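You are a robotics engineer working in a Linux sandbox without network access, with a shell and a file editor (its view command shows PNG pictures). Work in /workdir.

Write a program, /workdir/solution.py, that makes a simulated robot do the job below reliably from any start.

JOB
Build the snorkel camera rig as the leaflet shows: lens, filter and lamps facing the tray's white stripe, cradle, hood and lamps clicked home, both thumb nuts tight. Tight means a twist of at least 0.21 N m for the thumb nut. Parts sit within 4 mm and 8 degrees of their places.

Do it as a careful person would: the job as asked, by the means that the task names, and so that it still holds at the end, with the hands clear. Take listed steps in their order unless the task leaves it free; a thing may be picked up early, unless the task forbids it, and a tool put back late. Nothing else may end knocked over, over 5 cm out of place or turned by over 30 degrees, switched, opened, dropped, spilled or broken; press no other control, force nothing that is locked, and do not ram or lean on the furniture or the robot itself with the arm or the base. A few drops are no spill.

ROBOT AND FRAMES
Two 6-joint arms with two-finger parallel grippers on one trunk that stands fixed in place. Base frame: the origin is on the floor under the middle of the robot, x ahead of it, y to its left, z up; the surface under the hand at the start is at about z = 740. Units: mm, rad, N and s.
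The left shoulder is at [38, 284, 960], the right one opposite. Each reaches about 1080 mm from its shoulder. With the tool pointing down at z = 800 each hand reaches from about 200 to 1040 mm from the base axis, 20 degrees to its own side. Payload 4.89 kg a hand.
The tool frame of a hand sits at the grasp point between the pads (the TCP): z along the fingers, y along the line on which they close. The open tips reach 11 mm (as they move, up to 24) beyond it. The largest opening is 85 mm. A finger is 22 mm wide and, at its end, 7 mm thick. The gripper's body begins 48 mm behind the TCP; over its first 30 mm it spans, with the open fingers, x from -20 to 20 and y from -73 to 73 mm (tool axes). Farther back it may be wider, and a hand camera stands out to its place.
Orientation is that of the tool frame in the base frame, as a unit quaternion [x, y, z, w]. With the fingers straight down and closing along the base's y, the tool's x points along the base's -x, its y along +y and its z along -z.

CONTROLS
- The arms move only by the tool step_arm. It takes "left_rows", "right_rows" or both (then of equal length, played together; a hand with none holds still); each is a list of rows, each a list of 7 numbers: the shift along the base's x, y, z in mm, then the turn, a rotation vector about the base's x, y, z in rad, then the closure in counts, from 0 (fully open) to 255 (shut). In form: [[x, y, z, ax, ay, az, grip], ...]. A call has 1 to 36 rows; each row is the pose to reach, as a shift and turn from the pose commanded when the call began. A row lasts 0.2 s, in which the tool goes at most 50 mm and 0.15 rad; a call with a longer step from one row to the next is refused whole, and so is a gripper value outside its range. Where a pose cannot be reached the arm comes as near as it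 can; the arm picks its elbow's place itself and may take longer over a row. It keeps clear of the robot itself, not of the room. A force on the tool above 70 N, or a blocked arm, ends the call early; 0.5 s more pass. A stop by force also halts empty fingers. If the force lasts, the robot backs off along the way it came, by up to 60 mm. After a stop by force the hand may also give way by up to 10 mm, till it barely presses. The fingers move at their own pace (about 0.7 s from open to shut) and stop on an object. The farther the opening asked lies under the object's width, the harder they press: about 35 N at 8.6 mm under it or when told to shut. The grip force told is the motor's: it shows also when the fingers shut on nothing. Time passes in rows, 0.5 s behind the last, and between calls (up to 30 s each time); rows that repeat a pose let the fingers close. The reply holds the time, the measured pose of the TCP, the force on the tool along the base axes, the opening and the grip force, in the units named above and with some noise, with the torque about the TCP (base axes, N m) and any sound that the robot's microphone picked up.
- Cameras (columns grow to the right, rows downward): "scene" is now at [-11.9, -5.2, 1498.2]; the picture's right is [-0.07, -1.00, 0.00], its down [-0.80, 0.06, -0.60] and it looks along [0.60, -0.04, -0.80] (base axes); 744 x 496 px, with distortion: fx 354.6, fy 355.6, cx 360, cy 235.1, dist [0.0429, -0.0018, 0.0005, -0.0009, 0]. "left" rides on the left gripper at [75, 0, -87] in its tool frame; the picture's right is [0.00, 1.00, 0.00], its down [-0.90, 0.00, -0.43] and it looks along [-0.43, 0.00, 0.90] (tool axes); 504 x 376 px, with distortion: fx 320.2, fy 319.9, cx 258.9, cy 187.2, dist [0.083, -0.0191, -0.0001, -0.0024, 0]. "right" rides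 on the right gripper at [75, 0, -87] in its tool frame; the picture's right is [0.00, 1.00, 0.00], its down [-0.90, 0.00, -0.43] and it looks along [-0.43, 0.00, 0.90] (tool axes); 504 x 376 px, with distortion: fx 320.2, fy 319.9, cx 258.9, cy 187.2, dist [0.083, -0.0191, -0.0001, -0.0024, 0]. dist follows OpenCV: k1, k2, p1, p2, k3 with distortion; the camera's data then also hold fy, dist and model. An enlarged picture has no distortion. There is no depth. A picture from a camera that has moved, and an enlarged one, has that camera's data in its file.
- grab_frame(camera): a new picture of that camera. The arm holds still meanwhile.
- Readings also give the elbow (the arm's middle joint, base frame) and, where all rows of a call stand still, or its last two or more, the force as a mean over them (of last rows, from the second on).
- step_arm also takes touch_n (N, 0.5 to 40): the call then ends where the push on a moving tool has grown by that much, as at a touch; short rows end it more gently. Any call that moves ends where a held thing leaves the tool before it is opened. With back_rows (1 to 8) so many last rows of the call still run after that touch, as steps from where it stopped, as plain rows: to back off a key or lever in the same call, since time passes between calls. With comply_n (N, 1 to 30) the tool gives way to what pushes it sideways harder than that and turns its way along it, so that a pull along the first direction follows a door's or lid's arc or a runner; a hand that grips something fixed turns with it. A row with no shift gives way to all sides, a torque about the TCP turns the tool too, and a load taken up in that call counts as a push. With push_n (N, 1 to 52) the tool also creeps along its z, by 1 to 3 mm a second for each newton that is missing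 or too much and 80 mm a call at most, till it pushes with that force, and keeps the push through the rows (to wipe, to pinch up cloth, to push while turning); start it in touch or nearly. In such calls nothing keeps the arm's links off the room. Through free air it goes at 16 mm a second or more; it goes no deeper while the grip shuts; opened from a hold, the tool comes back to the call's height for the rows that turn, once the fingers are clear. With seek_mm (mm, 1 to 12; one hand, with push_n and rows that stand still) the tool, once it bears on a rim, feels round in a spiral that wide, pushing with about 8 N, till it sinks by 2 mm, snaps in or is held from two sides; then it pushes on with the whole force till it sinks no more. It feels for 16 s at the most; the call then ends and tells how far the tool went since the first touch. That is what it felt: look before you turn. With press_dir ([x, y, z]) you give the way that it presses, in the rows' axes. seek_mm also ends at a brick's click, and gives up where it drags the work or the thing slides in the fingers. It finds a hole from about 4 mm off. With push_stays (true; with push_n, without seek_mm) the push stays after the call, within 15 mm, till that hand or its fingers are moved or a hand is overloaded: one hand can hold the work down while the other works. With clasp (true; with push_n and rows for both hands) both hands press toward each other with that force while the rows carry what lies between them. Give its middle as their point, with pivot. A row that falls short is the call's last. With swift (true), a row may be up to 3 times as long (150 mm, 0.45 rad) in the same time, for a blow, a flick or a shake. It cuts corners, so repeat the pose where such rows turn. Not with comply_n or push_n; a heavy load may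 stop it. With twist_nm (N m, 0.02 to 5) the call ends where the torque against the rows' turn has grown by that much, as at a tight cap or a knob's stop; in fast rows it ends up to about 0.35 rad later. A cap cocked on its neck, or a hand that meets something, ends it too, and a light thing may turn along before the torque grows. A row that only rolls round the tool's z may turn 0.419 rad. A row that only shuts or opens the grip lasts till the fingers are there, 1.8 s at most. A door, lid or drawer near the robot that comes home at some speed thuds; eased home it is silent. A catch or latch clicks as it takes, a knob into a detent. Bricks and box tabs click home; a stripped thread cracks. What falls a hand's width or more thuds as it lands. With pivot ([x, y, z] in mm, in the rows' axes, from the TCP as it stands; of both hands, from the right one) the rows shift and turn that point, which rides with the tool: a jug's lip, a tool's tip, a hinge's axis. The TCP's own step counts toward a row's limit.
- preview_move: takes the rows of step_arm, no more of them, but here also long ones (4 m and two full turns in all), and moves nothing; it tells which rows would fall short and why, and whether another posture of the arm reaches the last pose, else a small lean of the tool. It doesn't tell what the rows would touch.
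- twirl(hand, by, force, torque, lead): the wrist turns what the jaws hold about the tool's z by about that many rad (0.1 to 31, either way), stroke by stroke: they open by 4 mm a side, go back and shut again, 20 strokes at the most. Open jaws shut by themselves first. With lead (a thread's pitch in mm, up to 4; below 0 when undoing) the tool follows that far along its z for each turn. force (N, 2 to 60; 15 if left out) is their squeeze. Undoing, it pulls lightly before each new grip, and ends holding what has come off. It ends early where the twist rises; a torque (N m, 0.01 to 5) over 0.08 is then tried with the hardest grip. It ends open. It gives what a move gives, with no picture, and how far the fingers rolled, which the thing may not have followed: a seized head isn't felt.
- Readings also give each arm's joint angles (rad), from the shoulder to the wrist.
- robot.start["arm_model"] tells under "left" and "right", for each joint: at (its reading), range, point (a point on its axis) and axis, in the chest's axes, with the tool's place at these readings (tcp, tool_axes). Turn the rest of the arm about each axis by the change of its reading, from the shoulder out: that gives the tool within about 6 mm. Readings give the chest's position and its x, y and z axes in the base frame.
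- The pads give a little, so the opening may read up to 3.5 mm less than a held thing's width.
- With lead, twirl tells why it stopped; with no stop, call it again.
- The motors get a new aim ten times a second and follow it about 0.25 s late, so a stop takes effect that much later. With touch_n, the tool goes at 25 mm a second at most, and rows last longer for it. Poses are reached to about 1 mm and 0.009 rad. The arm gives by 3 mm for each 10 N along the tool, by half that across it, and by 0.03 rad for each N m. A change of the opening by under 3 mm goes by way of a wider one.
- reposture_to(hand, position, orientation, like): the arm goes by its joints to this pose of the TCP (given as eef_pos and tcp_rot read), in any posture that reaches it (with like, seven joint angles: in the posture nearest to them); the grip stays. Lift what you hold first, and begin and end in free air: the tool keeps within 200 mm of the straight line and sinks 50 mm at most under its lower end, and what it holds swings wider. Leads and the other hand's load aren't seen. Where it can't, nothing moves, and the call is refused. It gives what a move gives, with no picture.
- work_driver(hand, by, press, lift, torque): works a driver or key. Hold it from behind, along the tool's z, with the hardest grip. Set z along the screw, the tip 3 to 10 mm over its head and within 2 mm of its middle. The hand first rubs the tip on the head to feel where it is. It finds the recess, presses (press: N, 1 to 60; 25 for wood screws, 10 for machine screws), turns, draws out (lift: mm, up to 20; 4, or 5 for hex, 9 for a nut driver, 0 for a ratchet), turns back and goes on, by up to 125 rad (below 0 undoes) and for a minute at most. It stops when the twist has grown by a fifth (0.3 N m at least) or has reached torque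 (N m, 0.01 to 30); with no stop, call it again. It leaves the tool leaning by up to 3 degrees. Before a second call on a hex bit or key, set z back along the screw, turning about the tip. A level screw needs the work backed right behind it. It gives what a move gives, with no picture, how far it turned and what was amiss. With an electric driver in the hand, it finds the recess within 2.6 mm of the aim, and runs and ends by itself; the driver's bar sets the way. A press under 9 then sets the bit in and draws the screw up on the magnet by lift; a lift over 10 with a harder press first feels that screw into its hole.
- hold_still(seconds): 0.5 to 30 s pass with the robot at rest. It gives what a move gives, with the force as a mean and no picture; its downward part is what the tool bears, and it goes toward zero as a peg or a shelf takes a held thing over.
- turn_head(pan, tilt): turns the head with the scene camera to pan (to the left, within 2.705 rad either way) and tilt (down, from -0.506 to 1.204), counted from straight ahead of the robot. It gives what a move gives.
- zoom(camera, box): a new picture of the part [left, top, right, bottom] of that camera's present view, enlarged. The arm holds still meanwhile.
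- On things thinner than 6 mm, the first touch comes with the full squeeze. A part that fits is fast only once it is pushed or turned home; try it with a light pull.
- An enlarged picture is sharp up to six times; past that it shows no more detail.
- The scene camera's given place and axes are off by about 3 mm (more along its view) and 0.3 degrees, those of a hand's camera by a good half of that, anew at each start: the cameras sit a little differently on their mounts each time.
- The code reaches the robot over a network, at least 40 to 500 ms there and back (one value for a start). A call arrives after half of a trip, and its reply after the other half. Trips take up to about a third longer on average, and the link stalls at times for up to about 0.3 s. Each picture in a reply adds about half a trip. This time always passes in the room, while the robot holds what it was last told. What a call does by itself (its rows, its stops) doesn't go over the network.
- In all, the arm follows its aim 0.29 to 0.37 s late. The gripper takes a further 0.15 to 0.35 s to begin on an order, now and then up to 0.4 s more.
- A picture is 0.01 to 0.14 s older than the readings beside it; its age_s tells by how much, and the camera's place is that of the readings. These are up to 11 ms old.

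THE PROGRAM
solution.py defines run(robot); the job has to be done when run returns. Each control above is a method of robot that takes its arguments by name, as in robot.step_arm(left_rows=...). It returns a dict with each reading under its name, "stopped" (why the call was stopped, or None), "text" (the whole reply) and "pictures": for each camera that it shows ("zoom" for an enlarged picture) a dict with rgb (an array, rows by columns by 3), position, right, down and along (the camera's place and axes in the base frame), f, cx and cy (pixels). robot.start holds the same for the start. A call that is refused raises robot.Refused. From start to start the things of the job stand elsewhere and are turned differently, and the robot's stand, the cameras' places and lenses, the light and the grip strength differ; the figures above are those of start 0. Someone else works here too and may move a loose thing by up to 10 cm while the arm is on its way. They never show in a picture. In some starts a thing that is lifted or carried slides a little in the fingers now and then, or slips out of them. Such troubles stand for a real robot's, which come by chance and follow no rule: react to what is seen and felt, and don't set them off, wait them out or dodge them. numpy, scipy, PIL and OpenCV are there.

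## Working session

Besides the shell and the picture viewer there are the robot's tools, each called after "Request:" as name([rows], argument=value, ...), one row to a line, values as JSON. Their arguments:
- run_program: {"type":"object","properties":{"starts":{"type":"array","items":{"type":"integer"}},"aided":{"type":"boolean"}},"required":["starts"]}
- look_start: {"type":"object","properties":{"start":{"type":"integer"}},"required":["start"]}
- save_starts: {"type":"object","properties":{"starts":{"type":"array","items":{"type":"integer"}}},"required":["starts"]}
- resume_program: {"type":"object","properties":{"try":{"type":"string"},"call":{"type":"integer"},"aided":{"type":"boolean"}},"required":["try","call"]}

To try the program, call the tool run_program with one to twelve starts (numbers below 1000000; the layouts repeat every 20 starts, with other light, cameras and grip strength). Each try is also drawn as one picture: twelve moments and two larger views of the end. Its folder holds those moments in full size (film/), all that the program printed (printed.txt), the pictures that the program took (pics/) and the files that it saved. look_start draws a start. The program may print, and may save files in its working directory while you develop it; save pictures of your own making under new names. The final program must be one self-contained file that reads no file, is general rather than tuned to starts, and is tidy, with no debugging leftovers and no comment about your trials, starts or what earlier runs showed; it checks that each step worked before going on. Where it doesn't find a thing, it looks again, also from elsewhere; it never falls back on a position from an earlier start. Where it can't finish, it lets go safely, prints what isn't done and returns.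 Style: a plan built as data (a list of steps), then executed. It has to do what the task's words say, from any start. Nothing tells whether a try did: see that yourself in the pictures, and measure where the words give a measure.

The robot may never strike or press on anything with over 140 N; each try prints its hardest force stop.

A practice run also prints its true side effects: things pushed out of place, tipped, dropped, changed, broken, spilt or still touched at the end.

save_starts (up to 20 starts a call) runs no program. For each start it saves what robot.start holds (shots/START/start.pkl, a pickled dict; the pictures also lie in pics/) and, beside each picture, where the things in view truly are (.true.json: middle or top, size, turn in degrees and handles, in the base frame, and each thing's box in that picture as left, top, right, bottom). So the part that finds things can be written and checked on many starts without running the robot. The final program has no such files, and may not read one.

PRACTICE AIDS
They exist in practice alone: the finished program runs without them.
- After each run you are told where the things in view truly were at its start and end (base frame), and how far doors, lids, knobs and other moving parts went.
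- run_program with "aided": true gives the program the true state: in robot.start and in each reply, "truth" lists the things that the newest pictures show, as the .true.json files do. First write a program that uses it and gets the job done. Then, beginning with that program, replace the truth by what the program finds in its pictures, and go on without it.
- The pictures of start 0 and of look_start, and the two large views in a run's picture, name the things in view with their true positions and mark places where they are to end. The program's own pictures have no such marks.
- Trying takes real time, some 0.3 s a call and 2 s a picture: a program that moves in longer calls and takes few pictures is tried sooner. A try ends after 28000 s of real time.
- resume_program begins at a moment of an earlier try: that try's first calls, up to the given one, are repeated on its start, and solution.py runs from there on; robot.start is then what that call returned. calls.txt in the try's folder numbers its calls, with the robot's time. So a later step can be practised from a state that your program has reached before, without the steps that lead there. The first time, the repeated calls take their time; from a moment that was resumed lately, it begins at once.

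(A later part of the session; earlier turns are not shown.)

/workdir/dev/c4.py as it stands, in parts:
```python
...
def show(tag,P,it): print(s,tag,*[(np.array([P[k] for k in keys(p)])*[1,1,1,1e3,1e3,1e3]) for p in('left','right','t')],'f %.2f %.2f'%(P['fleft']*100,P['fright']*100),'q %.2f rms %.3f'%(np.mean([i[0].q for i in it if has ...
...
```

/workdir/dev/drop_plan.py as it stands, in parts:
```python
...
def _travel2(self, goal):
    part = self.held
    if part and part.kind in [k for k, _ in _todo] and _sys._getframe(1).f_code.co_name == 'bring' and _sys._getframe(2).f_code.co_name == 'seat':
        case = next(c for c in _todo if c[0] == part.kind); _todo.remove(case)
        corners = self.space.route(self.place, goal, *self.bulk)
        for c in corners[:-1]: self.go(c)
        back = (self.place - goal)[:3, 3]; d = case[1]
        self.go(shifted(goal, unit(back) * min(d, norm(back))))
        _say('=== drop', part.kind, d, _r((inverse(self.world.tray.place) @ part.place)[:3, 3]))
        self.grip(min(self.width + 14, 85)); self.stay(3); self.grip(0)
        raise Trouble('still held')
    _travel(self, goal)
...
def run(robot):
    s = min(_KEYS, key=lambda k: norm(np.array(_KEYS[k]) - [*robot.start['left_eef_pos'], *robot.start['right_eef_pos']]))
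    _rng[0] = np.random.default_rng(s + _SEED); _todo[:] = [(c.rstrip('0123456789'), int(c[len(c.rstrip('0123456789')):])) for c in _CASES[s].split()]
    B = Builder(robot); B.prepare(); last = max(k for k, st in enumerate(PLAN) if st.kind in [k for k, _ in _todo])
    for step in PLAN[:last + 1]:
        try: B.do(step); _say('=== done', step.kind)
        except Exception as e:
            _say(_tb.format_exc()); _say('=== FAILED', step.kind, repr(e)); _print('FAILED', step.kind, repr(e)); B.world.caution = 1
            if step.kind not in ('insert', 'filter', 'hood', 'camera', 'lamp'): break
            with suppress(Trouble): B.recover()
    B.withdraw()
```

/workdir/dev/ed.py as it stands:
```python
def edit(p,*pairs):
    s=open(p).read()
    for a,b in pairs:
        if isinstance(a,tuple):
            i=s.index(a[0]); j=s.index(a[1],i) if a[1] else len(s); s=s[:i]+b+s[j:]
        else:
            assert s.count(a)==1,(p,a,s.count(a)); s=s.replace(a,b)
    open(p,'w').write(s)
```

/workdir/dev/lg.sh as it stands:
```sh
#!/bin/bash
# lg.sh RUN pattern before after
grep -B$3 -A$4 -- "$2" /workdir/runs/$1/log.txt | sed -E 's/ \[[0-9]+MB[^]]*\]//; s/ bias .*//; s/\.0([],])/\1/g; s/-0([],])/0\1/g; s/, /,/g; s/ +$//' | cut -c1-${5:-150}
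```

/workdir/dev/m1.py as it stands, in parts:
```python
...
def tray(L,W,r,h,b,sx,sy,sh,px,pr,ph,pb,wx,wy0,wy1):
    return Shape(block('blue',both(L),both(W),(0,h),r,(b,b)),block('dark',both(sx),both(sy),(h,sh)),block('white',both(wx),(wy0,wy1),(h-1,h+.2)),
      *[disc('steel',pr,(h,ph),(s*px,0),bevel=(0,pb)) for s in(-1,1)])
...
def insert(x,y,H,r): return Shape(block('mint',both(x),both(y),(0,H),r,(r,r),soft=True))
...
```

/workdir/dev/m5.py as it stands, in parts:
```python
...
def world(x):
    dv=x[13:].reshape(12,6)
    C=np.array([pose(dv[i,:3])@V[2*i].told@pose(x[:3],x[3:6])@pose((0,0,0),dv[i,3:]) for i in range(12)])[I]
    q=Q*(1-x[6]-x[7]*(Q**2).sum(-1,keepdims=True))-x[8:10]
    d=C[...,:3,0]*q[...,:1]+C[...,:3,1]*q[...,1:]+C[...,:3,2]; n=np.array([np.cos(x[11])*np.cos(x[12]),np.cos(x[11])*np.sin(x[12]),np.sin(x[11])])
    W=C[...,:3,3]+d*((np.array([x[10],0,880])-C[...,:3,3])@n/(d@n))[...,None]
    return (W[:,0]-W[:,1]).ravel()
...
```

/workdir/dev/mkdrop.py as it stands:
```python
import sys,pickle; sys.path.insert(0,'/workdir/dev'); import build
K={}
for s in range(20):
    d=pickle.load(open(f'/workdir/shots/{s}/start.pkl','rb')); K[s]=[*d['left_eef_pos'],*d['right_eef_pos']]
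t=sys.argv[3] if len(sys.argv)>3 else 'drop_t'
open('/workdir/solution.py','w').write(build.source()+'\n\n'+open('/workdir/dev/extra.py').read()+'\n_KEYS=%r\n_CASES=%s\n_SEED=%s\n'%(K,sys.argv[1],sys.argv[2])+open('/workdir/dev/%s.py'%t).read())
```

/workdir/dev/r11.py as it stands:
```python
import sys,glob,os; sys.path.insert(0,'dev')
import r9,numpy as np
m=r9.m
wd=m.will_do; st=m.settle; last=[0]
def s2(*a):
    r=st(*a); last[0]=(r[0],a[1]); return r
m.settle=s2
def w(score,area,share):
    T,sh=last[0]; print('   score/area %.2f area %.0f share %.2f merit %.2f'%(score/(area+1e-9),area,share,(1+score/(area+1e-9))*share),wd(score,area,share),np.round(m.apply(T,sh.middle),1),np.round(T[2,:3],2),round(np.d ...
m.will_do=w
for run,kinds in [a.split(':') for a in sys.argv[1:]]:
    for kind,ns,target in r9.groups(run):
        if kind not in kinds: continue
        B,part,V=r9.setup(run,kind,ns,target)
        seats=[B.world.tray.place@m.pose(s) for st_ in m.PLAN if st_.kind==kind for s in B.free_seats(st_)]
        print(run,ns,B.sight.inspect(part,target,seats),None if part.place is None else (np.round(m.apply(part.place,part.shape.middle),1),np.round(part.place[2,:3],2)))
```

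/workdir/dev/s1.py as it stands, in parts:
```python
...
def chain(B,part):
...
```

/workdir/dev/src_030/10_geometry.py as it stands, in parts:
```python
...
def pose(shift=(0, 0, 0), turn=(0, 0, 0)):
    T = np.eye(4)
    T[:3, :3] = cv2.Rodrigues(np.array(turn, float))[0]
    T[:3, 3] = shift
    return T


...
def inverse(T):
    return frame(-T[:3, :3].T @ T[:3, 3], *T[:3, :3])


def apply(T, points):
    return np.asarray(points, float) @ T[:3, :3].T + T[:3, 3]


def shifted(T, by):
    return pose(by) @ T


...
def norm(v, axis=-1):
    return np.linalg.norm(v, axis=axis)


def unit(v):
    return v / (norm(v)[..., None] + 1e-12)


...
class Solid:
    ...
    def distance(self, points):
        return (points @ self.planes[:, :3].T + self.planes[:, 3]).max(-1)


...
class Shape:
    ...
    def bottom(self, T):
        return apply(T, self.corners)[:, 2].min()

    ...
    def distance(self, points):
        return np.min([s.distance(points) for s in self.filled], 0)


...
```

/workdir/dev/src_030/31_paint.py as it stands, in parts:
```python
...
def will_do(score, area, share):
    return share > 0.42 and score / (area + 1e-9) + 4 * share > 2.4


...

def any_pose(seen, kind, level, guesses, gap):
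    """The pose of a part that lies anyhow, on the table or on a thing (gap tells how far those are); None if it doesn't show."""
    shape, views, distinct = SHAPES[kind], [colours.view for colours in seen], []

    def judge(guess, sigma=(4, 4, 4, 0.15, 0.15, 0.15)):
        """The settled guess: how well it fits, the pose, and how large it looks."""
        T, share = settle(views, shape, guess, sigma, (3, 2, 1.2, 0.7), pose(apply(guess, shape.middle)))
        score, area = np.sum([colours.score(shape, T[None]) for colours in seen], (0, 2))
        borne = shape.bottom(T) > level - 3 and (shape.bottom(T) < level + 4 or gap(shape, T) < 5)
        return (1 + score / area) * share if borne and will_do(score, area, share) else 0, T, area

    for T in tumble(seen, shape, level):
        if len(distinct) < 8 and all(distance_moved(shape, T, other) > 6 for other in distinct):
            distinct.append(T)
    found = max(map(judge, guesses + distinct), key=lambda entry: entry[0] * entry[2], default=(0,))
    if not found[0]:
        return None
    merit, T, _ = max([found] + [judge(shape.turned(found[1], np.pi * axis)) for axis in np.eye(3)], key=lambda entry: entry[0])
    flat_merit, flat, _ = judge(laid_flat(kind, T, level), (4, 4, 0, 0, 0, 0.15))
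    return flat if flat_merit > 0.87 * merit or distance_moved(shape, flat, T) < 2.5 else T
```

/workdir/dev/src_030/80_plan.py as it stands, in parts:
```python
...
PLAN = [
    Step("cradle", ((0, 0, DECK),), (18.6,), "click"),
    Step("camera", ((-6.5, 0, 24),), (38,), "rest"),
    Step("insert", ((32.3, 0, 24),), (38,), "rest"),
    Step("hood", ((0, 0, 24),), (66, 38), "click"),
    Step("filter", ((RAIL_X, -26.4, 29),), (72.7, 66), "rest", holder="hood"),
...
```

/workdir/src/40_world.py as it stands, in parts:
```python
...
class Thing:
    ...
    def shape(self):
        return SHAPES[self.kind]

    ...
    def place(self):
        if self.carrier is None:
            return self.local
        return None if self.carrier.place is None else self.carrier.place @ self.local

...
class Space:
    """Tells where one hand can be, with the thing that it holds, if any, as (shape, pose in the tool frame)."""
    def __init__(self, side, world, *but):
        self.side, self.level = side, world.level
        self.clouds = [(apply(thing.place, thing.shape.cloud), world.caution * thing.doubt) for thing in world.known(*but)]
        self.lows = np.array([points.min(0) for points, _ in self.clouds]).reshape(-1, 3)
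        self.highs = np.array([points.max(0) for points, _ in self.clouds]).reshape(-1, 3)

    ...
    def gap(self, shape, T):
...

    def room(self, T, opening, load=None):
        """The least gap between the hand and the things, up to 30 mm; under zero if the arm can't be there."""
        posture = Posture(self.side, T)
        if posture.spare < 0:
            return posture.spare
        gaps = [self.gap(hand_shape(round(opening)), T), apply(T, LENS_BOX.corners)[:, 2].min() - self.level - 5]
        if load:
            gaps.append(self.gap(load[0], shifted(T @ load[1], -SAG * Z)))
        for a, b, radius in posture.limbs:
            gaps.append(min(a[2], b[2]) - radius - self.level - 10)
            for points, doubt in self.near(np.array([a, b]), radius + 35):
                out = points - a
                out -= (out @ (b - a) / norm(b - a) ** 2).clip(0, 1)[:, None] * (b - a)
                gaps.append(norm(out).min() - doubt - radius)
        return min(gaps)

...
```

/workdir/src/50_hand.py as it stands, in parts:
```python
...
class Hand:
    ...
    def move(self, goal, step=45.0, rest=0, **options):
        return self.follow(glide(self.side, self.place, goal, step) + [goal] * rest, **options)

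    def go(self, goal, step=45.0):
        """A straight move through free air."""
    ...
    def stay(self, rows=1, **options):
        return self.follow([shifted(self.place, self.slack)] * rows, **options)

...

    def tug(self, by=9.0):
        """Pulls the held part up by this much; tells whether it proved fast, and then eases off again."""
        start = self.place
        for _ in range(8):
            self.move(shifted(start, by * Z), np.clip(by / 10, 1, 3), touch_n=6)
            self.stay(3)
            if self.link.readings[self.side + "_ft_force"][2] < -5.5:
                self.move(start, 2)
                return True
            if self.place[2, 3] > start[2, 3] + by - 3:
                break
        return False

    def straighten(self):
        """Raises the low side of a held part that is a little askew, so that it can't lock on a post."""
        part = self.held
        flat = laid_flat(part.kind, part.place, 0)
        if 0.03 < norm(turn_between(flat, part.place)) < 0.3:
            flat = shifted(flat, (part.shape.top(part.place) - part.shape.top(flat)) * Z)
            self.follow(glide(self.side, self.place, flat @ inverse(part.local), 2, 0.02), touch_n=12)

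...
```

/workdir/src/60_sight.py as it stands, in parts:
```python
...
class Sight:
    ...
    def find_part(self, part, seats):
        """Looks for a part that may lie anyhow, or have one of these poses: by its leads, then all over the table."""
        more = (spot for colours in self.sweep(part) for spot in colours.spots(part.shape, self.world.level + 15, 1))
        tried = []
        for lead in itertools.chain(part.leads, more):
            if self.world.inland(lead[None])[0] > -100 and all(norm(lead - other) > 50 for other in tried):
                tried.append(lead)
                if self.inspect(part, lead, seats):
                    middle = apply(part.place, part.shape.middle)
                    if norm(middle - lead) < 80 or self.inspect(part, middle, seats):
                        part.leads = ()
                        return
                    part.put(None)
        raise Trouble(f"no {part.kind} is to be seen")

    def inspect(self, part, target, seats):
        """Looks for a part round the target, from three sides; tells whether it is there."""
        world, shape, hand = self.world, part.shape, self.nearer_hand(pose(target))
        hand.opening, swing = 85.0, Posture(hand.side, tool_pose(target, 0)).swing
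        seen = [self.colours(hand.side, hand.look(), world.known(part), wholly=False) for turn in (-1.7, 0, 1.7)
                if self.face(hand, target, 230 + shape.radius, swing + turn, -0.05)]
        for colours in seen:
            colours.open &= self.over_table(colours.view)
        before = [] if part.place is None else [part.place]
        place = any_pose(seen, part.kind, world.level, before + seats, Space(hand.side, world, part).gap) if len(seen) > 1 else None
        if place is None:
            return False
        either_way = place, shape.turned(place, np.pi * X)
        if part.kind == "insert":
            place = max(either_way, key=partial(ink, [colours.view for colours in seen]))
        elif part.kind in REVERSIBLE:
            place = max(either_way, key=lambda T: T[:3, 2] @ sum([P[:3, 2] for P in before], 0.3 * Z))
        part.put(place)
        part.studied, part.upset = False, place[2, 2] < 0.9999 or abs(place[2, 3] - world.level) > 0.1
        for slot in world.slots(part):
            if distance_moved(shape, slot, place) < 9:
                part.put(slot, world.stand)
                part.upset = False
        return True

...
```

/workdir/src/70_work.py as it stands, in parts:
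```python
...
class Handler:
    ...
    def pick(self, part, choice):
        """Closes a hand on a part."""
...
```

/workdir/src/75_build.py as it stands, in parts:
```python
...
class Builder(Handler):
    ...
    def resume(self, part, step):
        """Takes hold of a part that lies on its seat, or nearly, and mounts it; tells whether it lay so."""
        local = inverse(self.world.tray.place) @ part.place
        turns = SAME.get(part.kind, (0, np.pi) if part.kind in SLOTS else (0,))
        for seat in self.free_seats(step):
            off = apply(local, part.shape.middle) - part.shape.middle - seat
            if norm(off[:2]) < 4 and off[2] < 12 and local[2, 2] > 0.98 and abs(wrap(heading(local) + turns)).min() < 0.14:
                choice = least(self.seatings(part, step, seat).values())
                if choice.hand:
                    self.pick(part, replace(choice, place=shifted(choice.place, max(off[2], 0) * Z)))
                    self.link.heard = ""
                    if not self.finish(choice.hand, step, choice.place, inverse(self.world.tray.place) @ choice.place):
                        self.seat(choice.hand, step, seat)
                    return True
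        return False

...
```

View /workdir/pics/q5.png

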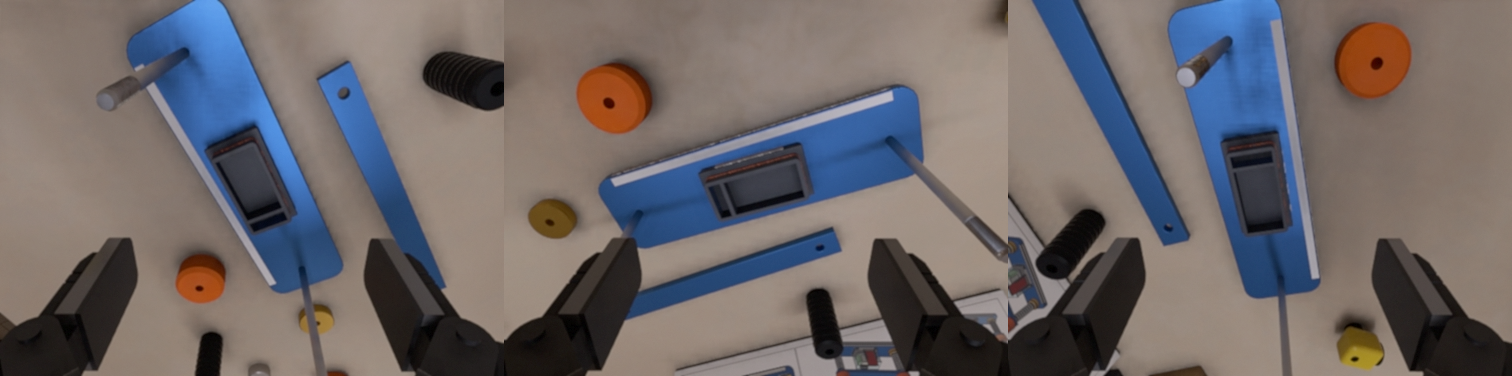

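```bash
cd /workdir; export OMP_NUM_THREADS=1 OPENBLAS_NUM_THREADS=1; python - <<'EOF'
import sys; sys.path.insert(0,'dev')
from ed import edit
edit('src/50_hand.py',
(("    def tug(self","    def straighten"),
'''    def tug(self, by=9.0):
        """Pulls the held part up by this much; tells whether it proved fast, and then eases off again."""
        start, checks = self.place, 0
        for _ in range(8):
            height = self.place[2, 3]
            checked = self.move(shifted(start, by * Z), 1 if height < start[2, 3] + 9 >= start[2, 3] + by else 2, touch_n=6)
            checks = checks + 1 if checked and self.place[2, 3] < height + 3 else 0
            self.stay(3)
            if checks > 1 or self.link.readings[self.side + "_ft_force"][2] < -5.5:
                self.move(start, 2)
                return True
            if self.place[2, 3] > start[2, 3] + by - 3:
                break
        return False

'''.replace("1 if height < start[2, 3] + 9 >= start[2, 3] + by else 2","min(by / 9, 2)")))
edit('src/75_build.py',
('''                    self.pick(part, replace(choice, place=shifted(choice.place, max(off[2], 0) * Z)))
                    self.link.heard = ""
''','''                    self.link.heard = ""
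                    self.pick(part, replace(choice, place=shifted(choice.place, max(off[2], 0) * Z)))
'''))
edit('src/31_paint.py',
('''def any_pose(seen, kind, level, guesses, gap):
    """The pose of a part that lies anyhow, on the table or on a thing (gap tells how far those are); None if it doesn't show."""''',
'''def any_pose(seen, kind, level, guesses, can_lie):
    """The pose of a part that lies anyhow, of those in which it can lie; None if it doesn't show."""'''),
('''        borne = shape.bottom(T) > level - 3 and (shape.bottom(T) < level + 4 or gap(shape, T) < 5)
        return (1 + score / area) * share if borne and will_do(score, area, share) else 0, T, area''',
'''        return (1 + score / area) * share if will_do(score, area, share) and can_lie(shape, T) else 0, T, area'''))
edit('src/40_world.py',
("        self.side, self.level = side, world.level\n","        self.side, self.level, self.tray = side, world.level, world.tray\n"),
('''    def room(self, T, opening''','''    def can_lie(self, shape, T):
        """Whether a shape with this pose is borne by the table or a thing, and not sunk into the table or the tray."""
        height = shape.bottom(T) - self.level
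        sunk = height < -3 or self.tray.shape.distance(apply(inverse(self.tray.place) @ T, shape.cloud)).min() < -4.5
        return not sunk and (height < 4 or self.gap(shape, T) < 5)

    def room(self, T, opening'''))
edit('src/60_sight.py',("Space(hand.side, world, part).gap)","Space(hand.side, world, part).can_lie)"))
EOF
python dev/r11.py 031_start4:cradle | grep ^031; for r in 031_start8 031_start15 031_start11 031_start9 031_start3 031_start6; do dev/sm.sh $r | awk '/=== drop/{f=1} /=== done/{if(f)print; f=0} f||/^---/' ; done | cut -c1-170 | grep -v "> resume\|is no longer"
```

```text
031_start4 [50, 52, 54] True (array([718.4,  58.9, 768.6]), array([ 0.04, -0.  ,  1.  ]))
031_start4 [57, 59, 61] True (array([718.6,  59.9, 766.8]), array([-0., -0.,  1.]))
--- 031_start8
=== drop bar 12 [0,0.3,203.8]
    round [826,47,746] True [718.4,59.7,843.3] up [0,0.02,1] x [0,-1,0] UPSET [([719,60,843],90,0)]
    round [718,60,843] True [718.4,59.3,842.8] up [0.01,0.02,1] x [0,1,0.01] UPSET [([719,60,843],90,0)]
> pick bar c115 left tilt 0 effort 0.6 w 28.0
     resume True
=== done bar
=== drop float 0 [-118,-1.1,191.7]
    round [852,228,756] True [718.7,177.3,863] up [-0.01,-0.01,1] x [-0.03,-1,-0.01] UPSET [([816,-419,754],40,0),([719,178,862],127,0)]
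    round [719,177,863] True [719.2,177.3,862.6] up [0,0,1] x [0.98,-0.2,0] UPSET [([816,-419,754],40,0),([719,178,862],127,0)]
> pick float c156 left tilt 0 effort 0.8 w 52.0
     resume True
> pick float c160 right tilt 0 effort 1.3 w 52.0
=== drop float 12 [129,4.1,188.8]
    round [772,-266,755] True [772,-265,754.5] up [0,0,1] x [0.99,0.13,0] home [([772,-265,754],73,0),([720,178,862],127,0)]
> pick float c184 right tilt 0 effort 1.3 w 52.0
=== done float
=== drop nut 0 [-118.2,0.4,191.1]
    round [875,391,748] False [([949,-218,747],43,0),([719,178,890],-23,0)]
    round [719,179,748] True [876.8,392.1,745.8] up [-0.05,-0.05,1] x [1,0.04,-0.05] UPSET [([949,-218,747],43,0),([719,178,890],-23,0)]
    round [877,392,746] False [([949,-218,747],43,0),([719,178,890],-23,0)]
    round [267,205,756] False [([949,-218,747],43,0),([719,178,890],-23,0)]
    round [286,-42,756] False [([949,-218,747],43,0),([719,178,890],-23,0)]
    round [347,-51,756] False [([949,-218,747],43,0),([719,178,890],-23,0)]
    round [336,-435,756] False [([949,-218,747],43,0),([719,178,890],-23,0)]
    round [669,84,756] True [721.9,185.7,920.9] up [0.9,-0.43,0.08] x [-0.23,-0.37,0.9] UPSET [([949,-218,747],43,0),([719,178,890],-23,0)]
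    round [722,186,921] True [718.8,177.7,890.7] up [0.02,0.01,1] x [-0.09,1,0.02] UPSET [([949,-218,747],43,0),([719,178,890],-23,0)]
> pick nut c291 left tilt 0 effort 1.9 w 30.0
     resume True
> pick nut c293 right tilt 0 effort 4.5 w 30.0
=== done nut
=== drop lamp 0 [-118.8,-0.6,192.4]
    round [661,110,756] True [713.4,189.2,918.7] up [0.53,0.2,0.82] x [-0.11,-0.84,0.53] UPSET [([834,-239,761],95,0)]
    round [713,189,919] True [713.4,189.2,918.2] up [0.53,0.18,0.83] x [-0.1,-0.84,0.53] UPSET [([834,-239,761],95,0)]
     resume False
> pick lamp c337 left tilt -2 effort 1.4 w 46.0
     salvage True
    round [470,150,762] True [470.4,150.8,762.5] up [0,0,1] x [1,-0.01,0] home [([834,-239,761],95,0)]
> pick lamp c351 left tilt -0 effort 1.2 w 35.6
> pick lamp c355 right tilt 0 effort 1.9 w 35.6
=== done lamp
--- 031_start15
=== drop bar 2 [-0.6,0.8,194.2]
    round [518,0,745] True [430.5,3.6,843.5] up [0,0,1] x [0.94,-0.35,0] UPSET [([430,3,843],160,0)]
    round [431,4,843] True [430.7,2.9,843] up [0,-0.01,1] x [0.94,-0.35,0] UPSET [([430,3,843],160,0)]
> pick bar c115 left tilt 0 effort 0.7 w 28.0
     resume True
=== done bar
=== drop nut 4 [-117.2,1.7,190.2]
    round [474,-171,747] True [473.8,-171.8,747.4] up [0,0,1] x [-1,0.08,0] home [([474,-172,747],-21,0),([798,-315,747],-120,0)]
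> pick nut c160 right tilt -0 effort 2.3 w 30.0
> pick nut c165 right tilt 0 effort 2.6 w 30.0
=== done nut
=== drop lamp 4 [-117.5,-2.6,189.7]
    round [595,87,755] True [583.3,85.2,760.7] up [0,0.79,0.61] x [-0.78,0.62,0] UPSET [([777,-206,761],-25,0)]
     resume False
> pick lamp c208 left tilt 23 effort 1.0 w 35.6
     salvage True
    round [650,90,762] True [650.2,89.6,762.4] up [0,0,1] x [0.01,1,0] home [([777,-206,761],-25,0)]
> pick lamp c222 right tilt 0 effort 1.1 w 35.6
=== drop lamp 12 [-122.6,-13.1,190.7]
    round [786,140,755] True [784.3,146.1,763.4] up [0,1,0] x [0.7,0.71,0] UPSET [([777,-206,761],-25,0)]
     resume False
> pick lamp c249 left tilt -30 effort 1.9 w 43.9
     salvage True
    round [470,150,758] True [471.5,148.6,758.2] up [-1,0,0] x [0,0,-1] UPSET [([777,-206,761],-25,0)]
     resume False
> pick lamp c268 right tilt -30 effort 1.7 w 46.0
     salvage True
    round [560,120,762] True [560.3,121.6,762.4] up [0,0,1] x [-0.71,0.7,0] home [([777,-206,761],-25,0)]
> pick lamp c281 right tilt -0 effort 1.0 w 35.6
> pick lamp c285 right tilt 0 effort 1.5 w 35.6
=== done lamp
--- 031_start11
=== drop bar 0 [-1.5,0.9,191.5]
    round [663,-41,746] True [578.5,-52.5,843.5] up [0,0,1] x [0.24,-0.97,0] UPSET [([579,-52,843],-76,0)]
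    round [579,-53,843] True [578.3,-52.7,843.7] up [0,-0.03,1] x [0.24,-0.97,0] UPSET [([579,-52,843],-76,0)]
> pick bar c109 left tilt 0 effort 0.6 w 28.0
     resume True
=== done bar
=== drop nut 45 [160.6,-0.7,178.5]
    round [626,-211,748] True [625.9,-211.1,747.7] up [0,0,1] x [-0.87,-0.5,0] home [([627,-210,747],-38,0),([691,-317,747],-109,0)]
> pick nut c156 right tilt 0 effort 2.2 w 30.0
> pick nut c176 right tilt -39 effort 5.4 w 30.0
> pick nut c183 right tilt 0 effort 2.4 w 30.0
=== done nut
--- 031_start9
=== drop grip 0 [118,-0.9,192.9]
    round [553,129,776] True [530.9,122.9,802.4] up [0,0,1] x [0.86,0.51,0] UPSET [([776,-208,776],-162,0),([530,123,802],-19,0)]
> pick grip c92 right tilt -39 effort 0.7 w 29.0
     resume True
> pick grip c95 right tilt -39 effort 1.3 w 29.0
=== done grip
=== drop bar 4 [-1.8,-1.2,193]
    round [601,-31,745] True [600.3,-31.6,745] up [0,0,1] x [-0.68,-0.73,0] home [([601,-32,745],-133,0)]
> pick bar c124 right tilt -0 effort 1.1 w 28.0
=== done bar
--- 031_start3
=== drop cradle 4 [-3,4.1,85.1]
    round [871,253,756] False [([646,-132,770],13,7)]
    round [648,-137,753] True [646.4,-131.8,771.2] up [0.04,-0.11,0.99] x [0.97,0.22,0.04] UPSET [([646,-132,770],13,7)]
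     resume False
> pick cradle c61 right tilt 13 effort 1.6 w 48.2
     salvage True
    round [560,0,753] True [559.8,0.5,753.1] up [0,0,1] x [0.71,0.71,0] home [([560,0,752],45,0)]
> pick cradle c76 right tilt -0 effort 1.3 w 39.6
=== done cradle
=== drop hood 12 [-2.8,12.3,94.2]
    round [635,55,756] True [619.4,51.1,768.5] up [0,1,0] x [0.99,-0.12,0] UPSET [([619,51,767],-7,90)]
     resume False
> pick hood c114 left tilt -30 effort 0.9 w 61.8
     salvage True
    round [440,300,786] True [439.4,302.8,785.8] up [-1,0,0] x [0,0,-1] UPSET [([439,303,785],-18,90)]
     resume False
> pick hood c132 left tilt -30 effort 1.2 w 54.6
     salvage True
    round [440,300,772] True [440.2,300.5,772] up [0,0,1] x [-1,0,0] home [([440,301,771],180,0)]
> pick hood c146 right tilt 0 effort 1.6 w 47.4
### hood: the hood has moved
> pick hood c158 left tilt 0 effort 1.8 w 47.4
=== done hood
=== drop filter 25 [-5.1,-26.2,126.1]
    round [679,-174,770] True [649,-169.4,800] up [0.01,0.11,0.99] x [-0.98,-0.18,0.01] UPSET [([649,-167,799],11,0)]
> pick filter c180 right tilt 0 effort 1.5 w 3.0
     resume True
=== done filter
--- 031_start6
=== drop cradle 0 [-0.3,0.4,85.8]
    round [615,-29,755] True [668.7,10.6,766.9] up [0,0.01,1] x [0.01,-1,0] UPSET [([669,10,767],-90,0)]
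> pick cradle c46 right tilt 0 effort 1.0 w 39.6
     resume True
=== done cradle
=== drop insert 4 [32.2,-1,104.1]
    round [698,-13,760] True [668.5,-23.1,784.6] up [-0.01,-0.02,1] x [-0.01,1,-0.01] UPSET [([668,-23,784],-90,0)]
> pick insert c68 left tilt 0 effort 1.6 w 31.2
     resume True
=== done insert
=== drop filter 4 [-5.3,-25.8,104.4]
    round [642,15,770] True [643,15.2,799.4] up [0,0,1] x [0,-1,0] UPSET [([643,16,799],-90,0)]
> pick filter c93 left tilt 0 effort 1.7 w 3.0
     resume True
=== done filter
=== drop weight 0 [116.7,-0.6,191.3]
    round [711,301,755] False [([575,-75,746],-116,0),([669,-108,760],45,0)]
    round [668,-107,746] True [668.5,-108.1,760.4] up [-0.01,0,1] x [0.02,-1,-0.01] UPSET [([575,-75,746],-116,0),([669,-108,760],45,0)]
> pick weight c125 right tilt -39 effort 1.3 w 42.0
     resume True
> pick weight c131 left tilt -39 effort 2.0 w 42.0
=== drop weight 4 [-114.6,-1.2,190.9]
    round [488,88,755] True [486.3,85.4,761.4] up [-0.85,-0.53,0] x [-0.53,0.06,-0.85] UPSET [([487,86,760],174,90),([669,-108,760],50,0)]
     resume False
> pick weight c168 left tilt 45 effort 1.9 w 42.0
     salvage True
    round [560,-60,746] True [561,-60,746.4] up [0,0,1] x [0.87,0.5,0] home [([561,-61,746],-153,180),([669,-108,760],50,0)]
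> pick weight c186 left tilt -39 effort 1.9 w 42.0
=== done weight
```

```bash
cd /workdir; dev/lg.sh 031_start3 "hood has moved" 12 1; python - <<'EOF'
import sys; sys.path.insert(0,'dev')
from ed import edit
edit('src/60_sight.py',
('''        tried = []
        for lead in itertools.chain(part.leads, more):''','''        middles, tried = [apply(seat, part.shape.middle) for seat in seats], []
        likely = [middle for middle in middles if any(norm((middle - lead)[:2]) < 15 for lead in part.leads)]
        for lead in itertools.chain(likely, part.leads, more):'''))
EOF
```

```text
  237 554s l n13 [397.9,599.9,1079.8] F [0,1,-1] w 84.8
  238 558s r n18 [437.3,103.9,920.2] F [0,0,0] w 63.4
  239 560s r n6 [442.9,296.1,873.8] F [0,0,0] w 63.4
> locate right hood
  240 look locate
     settle ['hood'] d [-0.02,0.01,0] [0,0,-0.001] share 0.61 s 2.0
    at [439.8,297,741.1,179.9]
  241 562s r n2 [447.1,296.1,876.1] F [0,0,-1] w 63.4
  242 565s r n5 [448,296.7,828.1] F [0,1,0] w 63.4  {'touch_n': 7}
> confirm right hood
  243 look confirm
     settle ['hood'] d [0.73,-1.16,0] [0,0,-0.008] share 0.04 s 1.0
### hood: the hood has moved
> recover
```

```bash
cd /workdir; export OMP_NUM_THREADS=1 OPENBLAS_NUM_THREADS=1; python - <<'EOF'
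import sys; sys.path.insert(0,'dev')
from ed import edit
edit('dev/drop_plan.py',
("        self.go(shifted(goal, unit(back) * min(d, norm(back))))\n",
"""        if d < 90: self.go(shifted(goal, unit(back) * min(d, norm(back))))
        else:
            P = goal @ part.local; hole = pose(apply(P, (118 * (1 if d % 2 else -1), 0, 0)))
            self.go(shifted(hole @ pose(turn=(0.02 if d < 96 else 0.15) * Z) @ inverse(hole) @ goal, -18 * Z))
"""),
("    for step in PLAN[:last + 1]:","    for step in PLAN[0 if any(st.kind in [k for k, _ in _todo] for st in PLAN[:5]) else 5:last + 1]:"))
EOF
python dev/mkdrop.py "{17:'cradle45 hood0 filter45',4:'cradle25 camera0 insert0 hood4 filter0',9:'bar90 bar96',11:'bar91 bar97',0:'bar96 bar91 nut0 nut0',1:'bar97 bar90',5:'grip4 grip12 float4 float4',10:'weight12 weight25 nut2 lamp0 lamp2'}" 1 drop_plan
```

```text
(no output)
```

Request:
run_program(starts=[10,0,4,5,17,9,11,1], aided=true)

```text
start 10: the program ran to its end; ended at 1455 s after 482 calls; force stops 0; side effects: none; picture: runs/032_start10/film.png
truly, at the start (base frame, mm): camera tray middle [554.0, 37.0, 822.0], turned -4.0 degrees; snorkel camera middle [828.0, 375.0, 761.0], turned -92.0 degrees; anti-fog insert middle [717.0, 288.0, 766.0], turned -88.0 degrees; dive filter middle [679.0, 287.0, 775.0], turned -88.0 degrees; bridge bar middle [735.0, -177.0, 745.0], turned 83.0 degrees; trim weight middle [993.0, -242.0, 746.0], turned 43.0 degrees; hand grip middle [457.0, -377.0, 776.0], turned 32.0 degrees; foam float middle [590.0, -389.0, 754.0], turned 33.0 degrees; trim weight middle [497.0, -506.0, 746.0], turned -24.0 degrees; hand grip middle [613.0, -72.0, 776.0], turned 91.0 degrees; foam float middle [986.0, -330.0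, 754.0], turned 98.0 degrees; housing cradle middle [534.0, 156.0, 752.0], turned -165.0 degrees; housing hood middle [522.0, 313.0, 771.0], turned 100.0 degrees; thumb nut middle [558.0, -113.0, 747.0], turned 81.0 degrees; dive lamp middle [774.0, -482.0, 761.0], turned 16.0 degrees; thumb nut middle [585.0, -172.0, 747.0], turned 119.0 degrees
truly, at the end (base frame, mm): camera tray middle [554.0, 38.0, 822.0], turned -4.0 degrees; snorkel camera middle [828.0, 375.0, 761.0], turned -92.0 degrees; anti-fog insert middle [717.0, 288.0, 766.0], turned -88.0 degrees; dive filter middle [679.0, 287.0, 775.0], turned -88.0 degrees; bridge bar middle [553.0, 38.0, 843.0], turned -4.0 degrees; trim weight middle [436.0, 45.0, 760.0], turned 89.0 degrees; hand grip middle [672.0, 30.0, 802.0], turned 87.0 degrees; foam float middle [436.0, 45.0, 862.0], turned 44.0 degrees; trim weight middle [672.0, 30.0, 760.0], turned -148.0 degrees; hand grip middle [436.0, 45.0, 802.0], turned 159.0 degrees; foam float middle [672.0, 30.0, 862.0], turned 92.0 degrees; housing cradle middle [534.0, 156.0, 752.0], turned -165.0 degrees; housing hood middle [522.0, 313.0, 771.0], turned 100.0 degrees; thumb nut middle [672.0, 30.0, 883.0], turned 53.0 degrees; dive lamp middle [672.0, 28.0, 917.0], turned -1.0 degrees; thumb nut middle [436.0, 45.0, 883.0], turned 126.0 degrees
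weight: the weight is no longer in the right hand
weight: the weight is no longer in the right hand
nut: the nut is no longer in the left hand
lamp: the lamp is no longer in the left hand
lamp: the lamp is no longer in the right hand

start 0: the program ran to its end; ended at 1313 s after 411 calls; force stops 0; side effects: none; picture: runs/032_start0/film.png
truly, at the start (base frame, mm): camera tray middle [569.0, 10.0, 822.0], turned -90.0 degrees; snorkel camera middle [882.0, 264.0, 761.0], turned -18.0 degrees; anti-fog insert middle [663.0, 387.0, 766.0], turned -107.0 degrees; dive filter middle [626.0, 398.0, 775.0], turned -107.0 degrees; bridge bar middle [691.0, -87.0, 745.0], turned -88.0 degrees; trim weight middle [416.0, -406.0, 746.0], turned -162.0 degrees; hand grip middle [772.0, -408.0, 776.0], turned 144.0 degrees; foam float middle [484.0, -263.0, 754.0], turned -165.0 degrees; trim weight middle [359.0, -12.0, 746.0], turned 68.0 degrees; hand grip middle [546.0, -232.0, 776.0], turned -2.0 degrees; foam float middle [696.0, -317.0, 754.0], turned 93.0 degrees; housing cradle middle [621.0, 223.0, 752.0], turned -148.0 degrees; housing hood middle [435.0, 108.0, 771.0], turned -44.0 degrees; thumb nut middle [461.0, -189.0, 747.0], turned -73.0 degrees; dive lamp middle [751.0, -238.0, 761.0], turned 163.0 degrees; thumb nut middle [613.0, -257.0, 747.0], turned 23.0 degrees
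truly, at the end (base frame, mm): camera tray middle [569.0, 10.0, 822.0], turned -90.0 degrees; snorkel camera middle [882.0, 264.0, 761.0], turned -18.0 degrees; anti-fog insert middle [663.0, 387.0, 766.0], turned -107.0 degrees; dive filter middle [626.0, 398.0, 775.0], turned -107.0 degrees; bridge bar middle [569.0, 10.0, 843.0], turned 90.0 degrees; trim weight middle [569.0, -107.0, 760.0], turned -131.0 degrees; hand grip middle [568.0, 129.0, 802.0], turned -159.0 degrees; foam float middle [569.0, 128.0, 862.0], turned 150.0 degrees; trim weight middle [568.0, 128.0, 760.0], turned 6.0 degrees; hand grip middle [569.0, -108.0, 802.0], turned -7.0 degrees; foam float middle [569.0, -108.0, 862.0], turned 169.0 degrees; housing cradle middle [621.0, 223.0, 752.0], turned -148.0 degrees; housing hood middle [435.0, 108.0, 771.0], turned -44.0 degrees; thumb nut middle [569.0, 128.0, 883.0], turned -86.0 degrees; dive lamp middle [751.0, -238.0, 761.0], turned 163.0 degrees; thumb nut middle [569.0, -108.0, 883.0], turned 23.0 degrees
bar: the bar is no longer in the right hand
bar: the bar is no longer in the right hand
nut: the nut is no longer in the right hand
nut: the nut is no longer in the left hand

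start 4: the program ran to its end; ended at 1571 s after 605 calls; force stops 0; side effects: none; picture: runs/032_start4/film.png
truly, at the start (base frame, mm): camera tray middle [719.0, 60.0, 822.0], turned -90.0 degrees; snorkel camera middle [977.0, 338.0, 761.0], turned -91.0 degrees; anti-fog insert middle [903.0, 365.0, 766.0], turned -84.0 degrees; dive filter middle [865.0, 362.0, 775.0], turned -84.0 degrees; bridge bar middle [828.0, -22.0, 745.0], turned -85.0 degrees; trim weight middle [703.0, -147.0, 746.0], turned 121.0 degrees; hand grip middle [894.0, 77.0, 776.0], turned 91.0 degrees; foam float middle [616.0, -24.0, 754.0], turned 74.0 degrees; trim weight middle [806.0, -327.0, 746.0], turned 72.0 degrees; hand grip middle [569.0, -129.0, 776.0], turned -64.0 degrees; foam float middle [676.0, -282.0, 754.0], turned 138.0 degrees; housing cradle middle [758.0, 316.0, 752.0], turned -103.0 degrees; housing hood middle [655.0, 460.0, 771.0], turned -156.0 degrees; thumb nut middle [878.0, -372.0, 747.0], turned 106.0 degrees; dive lamp middle [652.0, -365.0, 761.0], turned 175.0 degrees; thumb nut middle [596.0, -214.0, 747.0], turned -154.0 degrees
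truly, at the end (base frame, mm): camera tray middle [719.0, 60.0, 822.0], turned -90.0 degrees; snorkel camera middle [720.0, 66.0, 785.0], turned -90.0 degrees; anti-fog insert middle [721.0, 28.0, 787.0], turned -90.0 degrees; dive filter middle [713.0, -24.0, 756.0], turned 170.0 degrees; bridge bar middle [828.0, -22.0, 745.0], turned -85.0 degrees; trim weight middle [703.0, -147.0, 746.0], turned 121.0 degrees; hand grip middle [894.0, 77.0, 776.0], turned 91.0 degrees; foam float middle [616.0, -24.0, 754.0], turned 74.0 degrees; trim weight middle [806.0, -327.0, 746.0], turned 72.0 degrees; hand grip middle [569.0, -129.0, 776.0], turned -64.0 degrees; foam float middle [676.0, -282.0, 754.0], turned 138.0 degrees; housing cradle middle [719.0, 60.0, 766.0], turned -90.0 degrees; housing hood middle [498.0, 90.0, 771.0], turned 45.0 degrees; thumb nut middle [878.0, -372.0, 747.0], turned 106.0 degrees; dive lamp middle [652.0, -365.0, 761.0], turned 175.0 degrees; thumb nut middle [596.0, -214.0, 747.0], turned -154.0 degrees
cradle: the cradle is no longer in the left hand
camera: the camera is no longer in the left hand
insert: the insert is no longer in the left hand
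FAILED insert Stuck('found no way to mount the insert')
hood: the hood is no longer in the left hand
hood: the hood does not go onto its seat
hood: the hood does not go onto its seat
hood: the hood does not go onto its seat
hood: the hood is no longer in the left hand
hood: the left hand can't put the hood there
hood: the hood does not go onto its seat
FAILED hood Stuck('found no way to mount the hood')
filter: the filter is no longer in the left hand
FAILED filter Stuck('found no way to mount the filter')

start 5: the program ran to its end; ended at 1247 s after 464 calls; force stops 0; side effects: none; picture: runs/032_start5/film.png
truly, at the start (base frame, mm): camera tray middle [589.0, -29.0, 822.0], turned 165.0 degrees; snorkel camera middle [836.0, 155.0, 761.0], turned 130.0 degrees; anti-fog insert middle [742.0, 268.0, 766.0], turned -120.0 degrees; dive filter middle [709.0, 287.0, 775.0], turned -120.0 degrees; bridge bar middle [800.0, -98.0, 745.0], turned 93.0 degrees; trim weight middle [705.0, -547.0, 746.0], turned 7.0 degrees; hand grip middle [772.0, -499.0, 776.0], turned -30.0 degrees; foam float middle [892.0, -270.0, 754.0], turned -169.0 degrees; trim weight middle [910.0, -402.0, 746.0], turned 129.0 degrees; hand grip middle [657.0, -158.0, 776.0], turned -7.0 degrees; foam float middle [790.0, -314.0, 754.0], turned 119.0 degrees; housing cradle middle [552.0, 142.0, 752.0], turned 134.0 degrees; housing hood middle [598.0, 389.0, 771.0], turned -42.0 degrees; thumb nut middle [727.0, -211.0, 747.0], turned 70.0 degrees; dive lamp middle [571.0, -236.0, 761.0], turned 120.0 degrees; thumb nut middle [660.0, -290.0, 747.0], turned 93.0 degrees
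truly, at the end (base frame, mm): camera tray middle [589.0, -29.0, 822.0], turned 165.0 degrees; snorkel camera middle [836.0, 155.0, 761.0], turned 130.0 degrees; anti-fog insert middle [742.0, 268.0, 766.0], turned -120.0 degrees; dive filter middle [709.0, 287.0, 775.0], turned -120.0 degrees; bridge bar middle [589.0, -29.0, 843.0], turned -15.0 degrees; trim weight middle [703.0, -60.0, 760.0], turned 32.0 degrees; hand grip middle [475.0, 2.0, 802.0], turned 32.0 degrees; foam float middle [703.0, -60.0, 862.0], turned -97.0 degrees; trim weight middle [476.0, 2.0, 760.0], turned -171.0 degrees; hand grip middle [703.0, -60.0, 802.0], turned -78.0 degrees; foam float middle [476.0, 2.0, 862.0], turned -18.0 degrees; housing cradle middle [552.0, 142.0, 752.0], turned 134.0 degrees; housing hood middle [598.0, 389.0, 771.0], turned -42.0 degrees; thumb nut middle [728.0, -212.0, 747.0], turned 70.0 degrees; dive lamp middle [571.0, -236.0, 761.0], turned 120.0 degrees; thumb nut middle [660.0, -290.0, 747.0], turned 93.0 degrees
grip: the grip is no longer in the right hand
grip: the grip is no longer in the right hand
float: the float has moved
float: the float is no longer in the right hand
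float: the float is no longer in the left hand

start 17: the program ran to its end; ended at 2356 s after 966 calls; force stops 0; side effects: none; picture: runs/032_start17/film.png
truly, at the start (base frame, mm): camera tray middle [625.0, 79.0, 822.0], turned 82.0 degrees; snorkel camera middle [758.0, 139.0, 761.0], turned -98.0 degrees; dive filter middle [795.0, 408.0, 775.0], turned -61.0 degrees; bridge bar middle [877.0, 96.0, 745.0], turned -78.0 degrees; trim weight middle [602.0, -387.0, 746.0], turned 144.0 degrees; hand grip middle [773.0, -18.0, 776.0], turned -45.0 degrees; foam float middle [783.0, -317.0, 754.0], turned 89.0 degrees; trim weight middle [608.0, -267.0, 746.0], turned 100.0 degrees; hand grip middle [909.0, -219.0, 776.0], turned -14.0 degrees; foam float middle [834.0, -126.0, 754.0], turned 120.0 degrees; housing cradle middle [506.0, 324.0, 752.0], turned -98.0 degrees; housing hood middle [686.0, 296.0, 771.0], turned 106.0 degrees; thumb nut middle [757.0, -182.0, 747.0], turned -25.0 degrees; dive lamp middle [703.0, -331.0, 761.0], turned -132.0 degrees; thumb nut middle [771.0, -469.0, 747.0], turned 92.0 degrees; dive lamp middle [783.0, 254.0, 761.0], turned 158.0 degrees
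truly, at the end (base frame, mm): camera tray middle [619.0, 80.0, 822.0], turned 82.0 degrees; snorkel camera middle [619.0, 73.0, 785.0], turned 82.0 degrees; anti-fog insert middle [624.0, 112.0, 784.0], turned 82.0 degrees; dive filter middle [701.0, 106.0, 742.0], turned 78.0 degrees; bridge bar middle [877.0, 96.0, 745.0], turned -78.0 degrees; trim weight middle [602.0, -387.0, 746.0], turned 144.0 degrees; hand grip middle [773.0, -18.0, 776.0], turned -45.0 degrees; foam float middle [783.0, -317.0, 754.0], turned 89.0 degrees; trim weight middle [608.0, -267.0, 746.0], turned 100.0 degrees; hand grip middle [909.0, -219.0, 776.0], turned -14.0 degrees; foam float middle [834.0, -126.0, 754.0], turned 120.0 degrees; housing cradle middle [619.0, 80.0, 766.0], turned 82.0 degrees; housing hood middle [623.0, 79.0, 795.0], turned 82.0 degrees; thumb nut middle [757.0, -182.0, 747.0], turned -25.0 degrees; dive lamp middle [703.0, -331.0, 761.0], turned -132.0 degrees; thumb nut middle [771.0, -469.0, 747.0], turned 92.0 degrees
cradle: the cradle is no longer in the left hand
hood: the hood is no longer in the left hand
filter: the filter is no longer in the left hand
filter: no filter is to be seen
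filter: no filter is to be seen
filter: no filter is to be seen
filter: no filter is to be seen
filter: no filter is to be seen
FAILED filter Stuck('found no way to mount the filter')

start 9: the program ran to its end; ended at 650 s after 267 calls; force stops 0; side effects: none; picture: runs/032_start9/film.png
truly, at the start (base frame, mm): camera tray middle [487.0, 13.0, 822.0], turned 68.0 degrees; snorkel camera middle [685.0, 259.0, 761.0], turned 112.0 degrees; anti-fog insert middle [772.0, 377.0, 766.0], turned -75.0 degrees; dive filter middle [735.0, 367.0, 775.0], turned -75.0 degrees; bridge bar middle [732.0, -16.0, 745.0], turned -89.0 degrees; trim weight middle [664.0, -54.0, 746.0], turned 107.0 degrees; hand grip middle [776.0, -208.0, 776.0], turned -162.0 degrees; foam float middle [646.0, 42.0, 754.0], turned -102.0 degrees; trim weight middle [541.0, -337.0, 746.0], turned 59.0 degrees; hand grip middle [726.0, -292.0, 776.0], turned -59.0 degrees; foam float middle [511.0, -208.0, 754.0], turned -14.0 degrees; housing cradle middle [644.0, 142.0, 752.0], turned 8.0 degrees; housing hood middle [428.0, 322.0, 771.0], turned 97.0 degrees; thumb nut middle [850.0, -352.0, 747.0], turned -72.0 degrees; dive lamp middle [640.0, -139.0, 761.0], turned 20.0 degrees; thumb nut middle [661.0, -454.0, 747.0], turned -75.0 degrees
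truly, at the end (base frame, mm): camera tray middle [487.0, 13.0, 822.0], turned 68.0 degrees; snorkel camera middle [685.0, 259.0, 761.0], turned 112.0 degrees; anti-fog insert middle [772.0, 377.0, 766.0], turned -75.0 degrees; dive filter middle [735.0, 367.0, 775.0], turned -75.0 degrees; bridge bar middle [488.0, 13.0, 843.0], turned 68.0 degrees; trim weight middle [531.0, 122.0, 760.0], turned -96.0 degrees; hand grip middle [443.0, -96.0, 802.0], turned -46.0 degrees; foam float middle [646.0, 42.0, 754.0], turned -102.0 degrees; trim weight middle [443.0, -97.0, 760.0], turned 98.0 degrees; hand grip middle [531.0, 123.0, 802.0], turned -3.0 degrees; foam float middle [511.0, -208.0, 754.0], turned -14.0 degrees; housing cradle middle [644.0, 142.0, 752.0], turned 8.0 degrees; housing hood middle [428.0, 322.0, 771.0], turned 97.0 degrees; thumb nut middle [850.0, -352.0, 747.0], turned -72.0 degrees; dive lamp middle [640.0, -139.0, 761.0], turned 20.0 degrees; thumb nut middle [661.0, -454.0, 747.0], turned -75.0 degrees
bar: the bar is no longer in the right hand
bar: the bar is no longer in the right hand

start 11: the program ran to its end; ended at 757 s after 284 calls; force stops 0; side effects: none; picture: runs/032_start11/film.png
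truly, at the start (base frame, mm): camera tray middle [579.0, -53.0, 822.0], turned -76.0 degrees; snorkel camera middle [735.0, 77.0, 761.0], turned 76.0 degrees; anti-fog insert middle [735.0, 239.0, 766.0], turned -65.0 degrees; dive filter middle [700.0, 223.0, 775.0], turned -65.0 degrees; bridge bar middle [823.0, -138.0, 745.0], turned 83.0 degrees; trim weight middle [567.0, -305.0, 746.0], turned -38.0 degrees; hand grip middle [904.0, -279.0, 776.0], turned -60.0 degrees; foam float middle [788.0, -366.0, 754.0], turned -70.0 degrees; trim weight middle [717.0, -192.0, 746.0], turned -47.0 degrees; hand grip middle [756.0, -7.0, 776.0], turned 177.0 degrees; foam float middle [545.0, -418.0, 754.0], turned 168.0 degrees; housing cradle middle [541.0, 380.0, 752.0], turned 117.0 degrees; housing hood middle [538.0, 172.0, 771.0], turned -103.0 degrees; thumb nut middle [684.0, -471.0, 747.0], turned -40.0 degrees; dive lamp middle [761.0, -506.0, 761.0], turned 42.0 degrees; thumb nut middle [691.0, -317.0, 747.0], turned -109.0 degrees
truly, at the end (base frame, mm): camera tray middle [580.0, -53.0, 822.0], turned -76.0 degrees; snorkel camera middle [735.0, 77.0, 761.0], turned 76.0 degrees; anti-fog insert middle [735.0, 239.0, 766.0], turned -65.0 degrees; dive filter middle [700.0, 223.0, 775.0], turned -65.0 degrees; bridge bar middle [580.0, -53.0, 843.0], turned 104.0 degrees; trim weight middle [608.0, -169.0, 760.0], turned -14.0 degrees; hand grip middle [552.0, 62.0, 802.0], turned -34.0 degrees; foam float middle [788.0, -366.0, 754.0], turned -70.0 degrees; trim weight middle [552.0, 62.0, 760.0], turned -17.0 degrees; hand grip middle [608.0, -168.0, 802.0], turned 169.0 degrees; foam float middle [545.0, -418.0, 754.0], turned 168.0 degrees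; housing cradle middle [541.0, 380.0, 752.0], turned 117.0 degrees; housing hood middle [538.0, 172.0, 771.0], turned -103.0 degrees; thumb nut middle [684.0, -471.0, 747.0], turned -40.0 degrees; dive lamp middle [761.0, -506.0, 761.0], turned 42.0 degrees; thumb nut middle [691.0, -317.0, 747.0], turned -109.0 degrees
bar: the bar is no longer in the right hand
bar: the bar is no longer in the right hand

start 1: the program ran to its end; ended at 584 s after 239 calls; force stops 0; side effects: none; picture: runs/032_start1/film.png
truly, at the start (base frame, mm): camera tray middle [698.0, 128.0, 822.0], turned 80.0 degrees; snorkel camera middle [839.0, 426.0, 761.0], turned -147.0 degrees; anti-fog insert middle [739.0, 445.0, 766.0], turned -101.0 degrees; dive filter middle [701.0, 452.0, 775.0], turned -101.0 degrees; bridge bar middle [811.0, 53.0, 745.0], turned -94.0 degrees; trim weight middle [575.0, 120.0, 746.0], turned 105.0 degrees; hand grip middle [677.0, -182.0, 776.0], turned -162.0 degrees; foam float middle [478.0, 92.0, 754.0], turned -55.0 degrees; trim weight middle [739.0, -232.0, 746.0], turned -22.0 degrees; hand grip middle [877.0, -233.0, 776.0], turned -36.0 degrees; foam float middle [594.0, -407.0, 754.0], turned 49.0 degrees; housing cradle middle [462.0, 232.0, 752.0], turned -143.0 degrees; housing hood middle [599.0, 461.0, 771.0], turned 87.0 degrees; thumb nut middle [631.0, -237.0, 747.0], turned 177.0 degrees; dive lamp middle [794.0, -359.0, 761.0], turned 113.0 degrees; thumb nut middle [709.0, -99.0, 747.0], turned -121.0 degrees
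truly, at the end (base frame, mm): camera tray middle [698.0, 128.0, 822.0], turned 80.0 degrees; snorkel camera middle [839.0, 426.0, 761.0], turned -147.0 degrees; anti-fog insert middle [739.0, 445.0, 766.0], turned -101.0 degrees; dive filter middle [701.0, 452.0, 775.0], turned -101.0 degrees; bridge bar middle [698.0, 128.0, 843.0], turned -100.0 degrees; trim weight middle [718.0, 244.0, 760.0], turned -163.0 degrees; hand grip middle [719.0, 244.0, 802.0], turned -145.0 degrees; foam float middle [478.0, 92.0, 754.0], turned -55.0 degrees; trim weight middle [678.0, 12.0, 760.0], turned -61.0 degrees; hand grip middle [677.0, 12.0, 802.0], turned 3.0 degrees; foam float middle [594.0, -407.0, 754.0], turned 49.0 degrees; housing cradle middle [462.0, 232.0, 752.0], turned -143.0 degrees; housing hood middle [599.0, 461.0, 771.0], turned 87.0 degrees; thumb nut middle [631.0, -237.0, 747.0], turned 177.0 degrees; dive lamp middle [794.0, -359.0, 761.0], turned 113.0 degrees; thumb nut middle [709.0, -99.0, 747.0], turned -121.0 degrees
bar: the bar is no longer in the left hand
bar: the bar is no longer in the left hand
```

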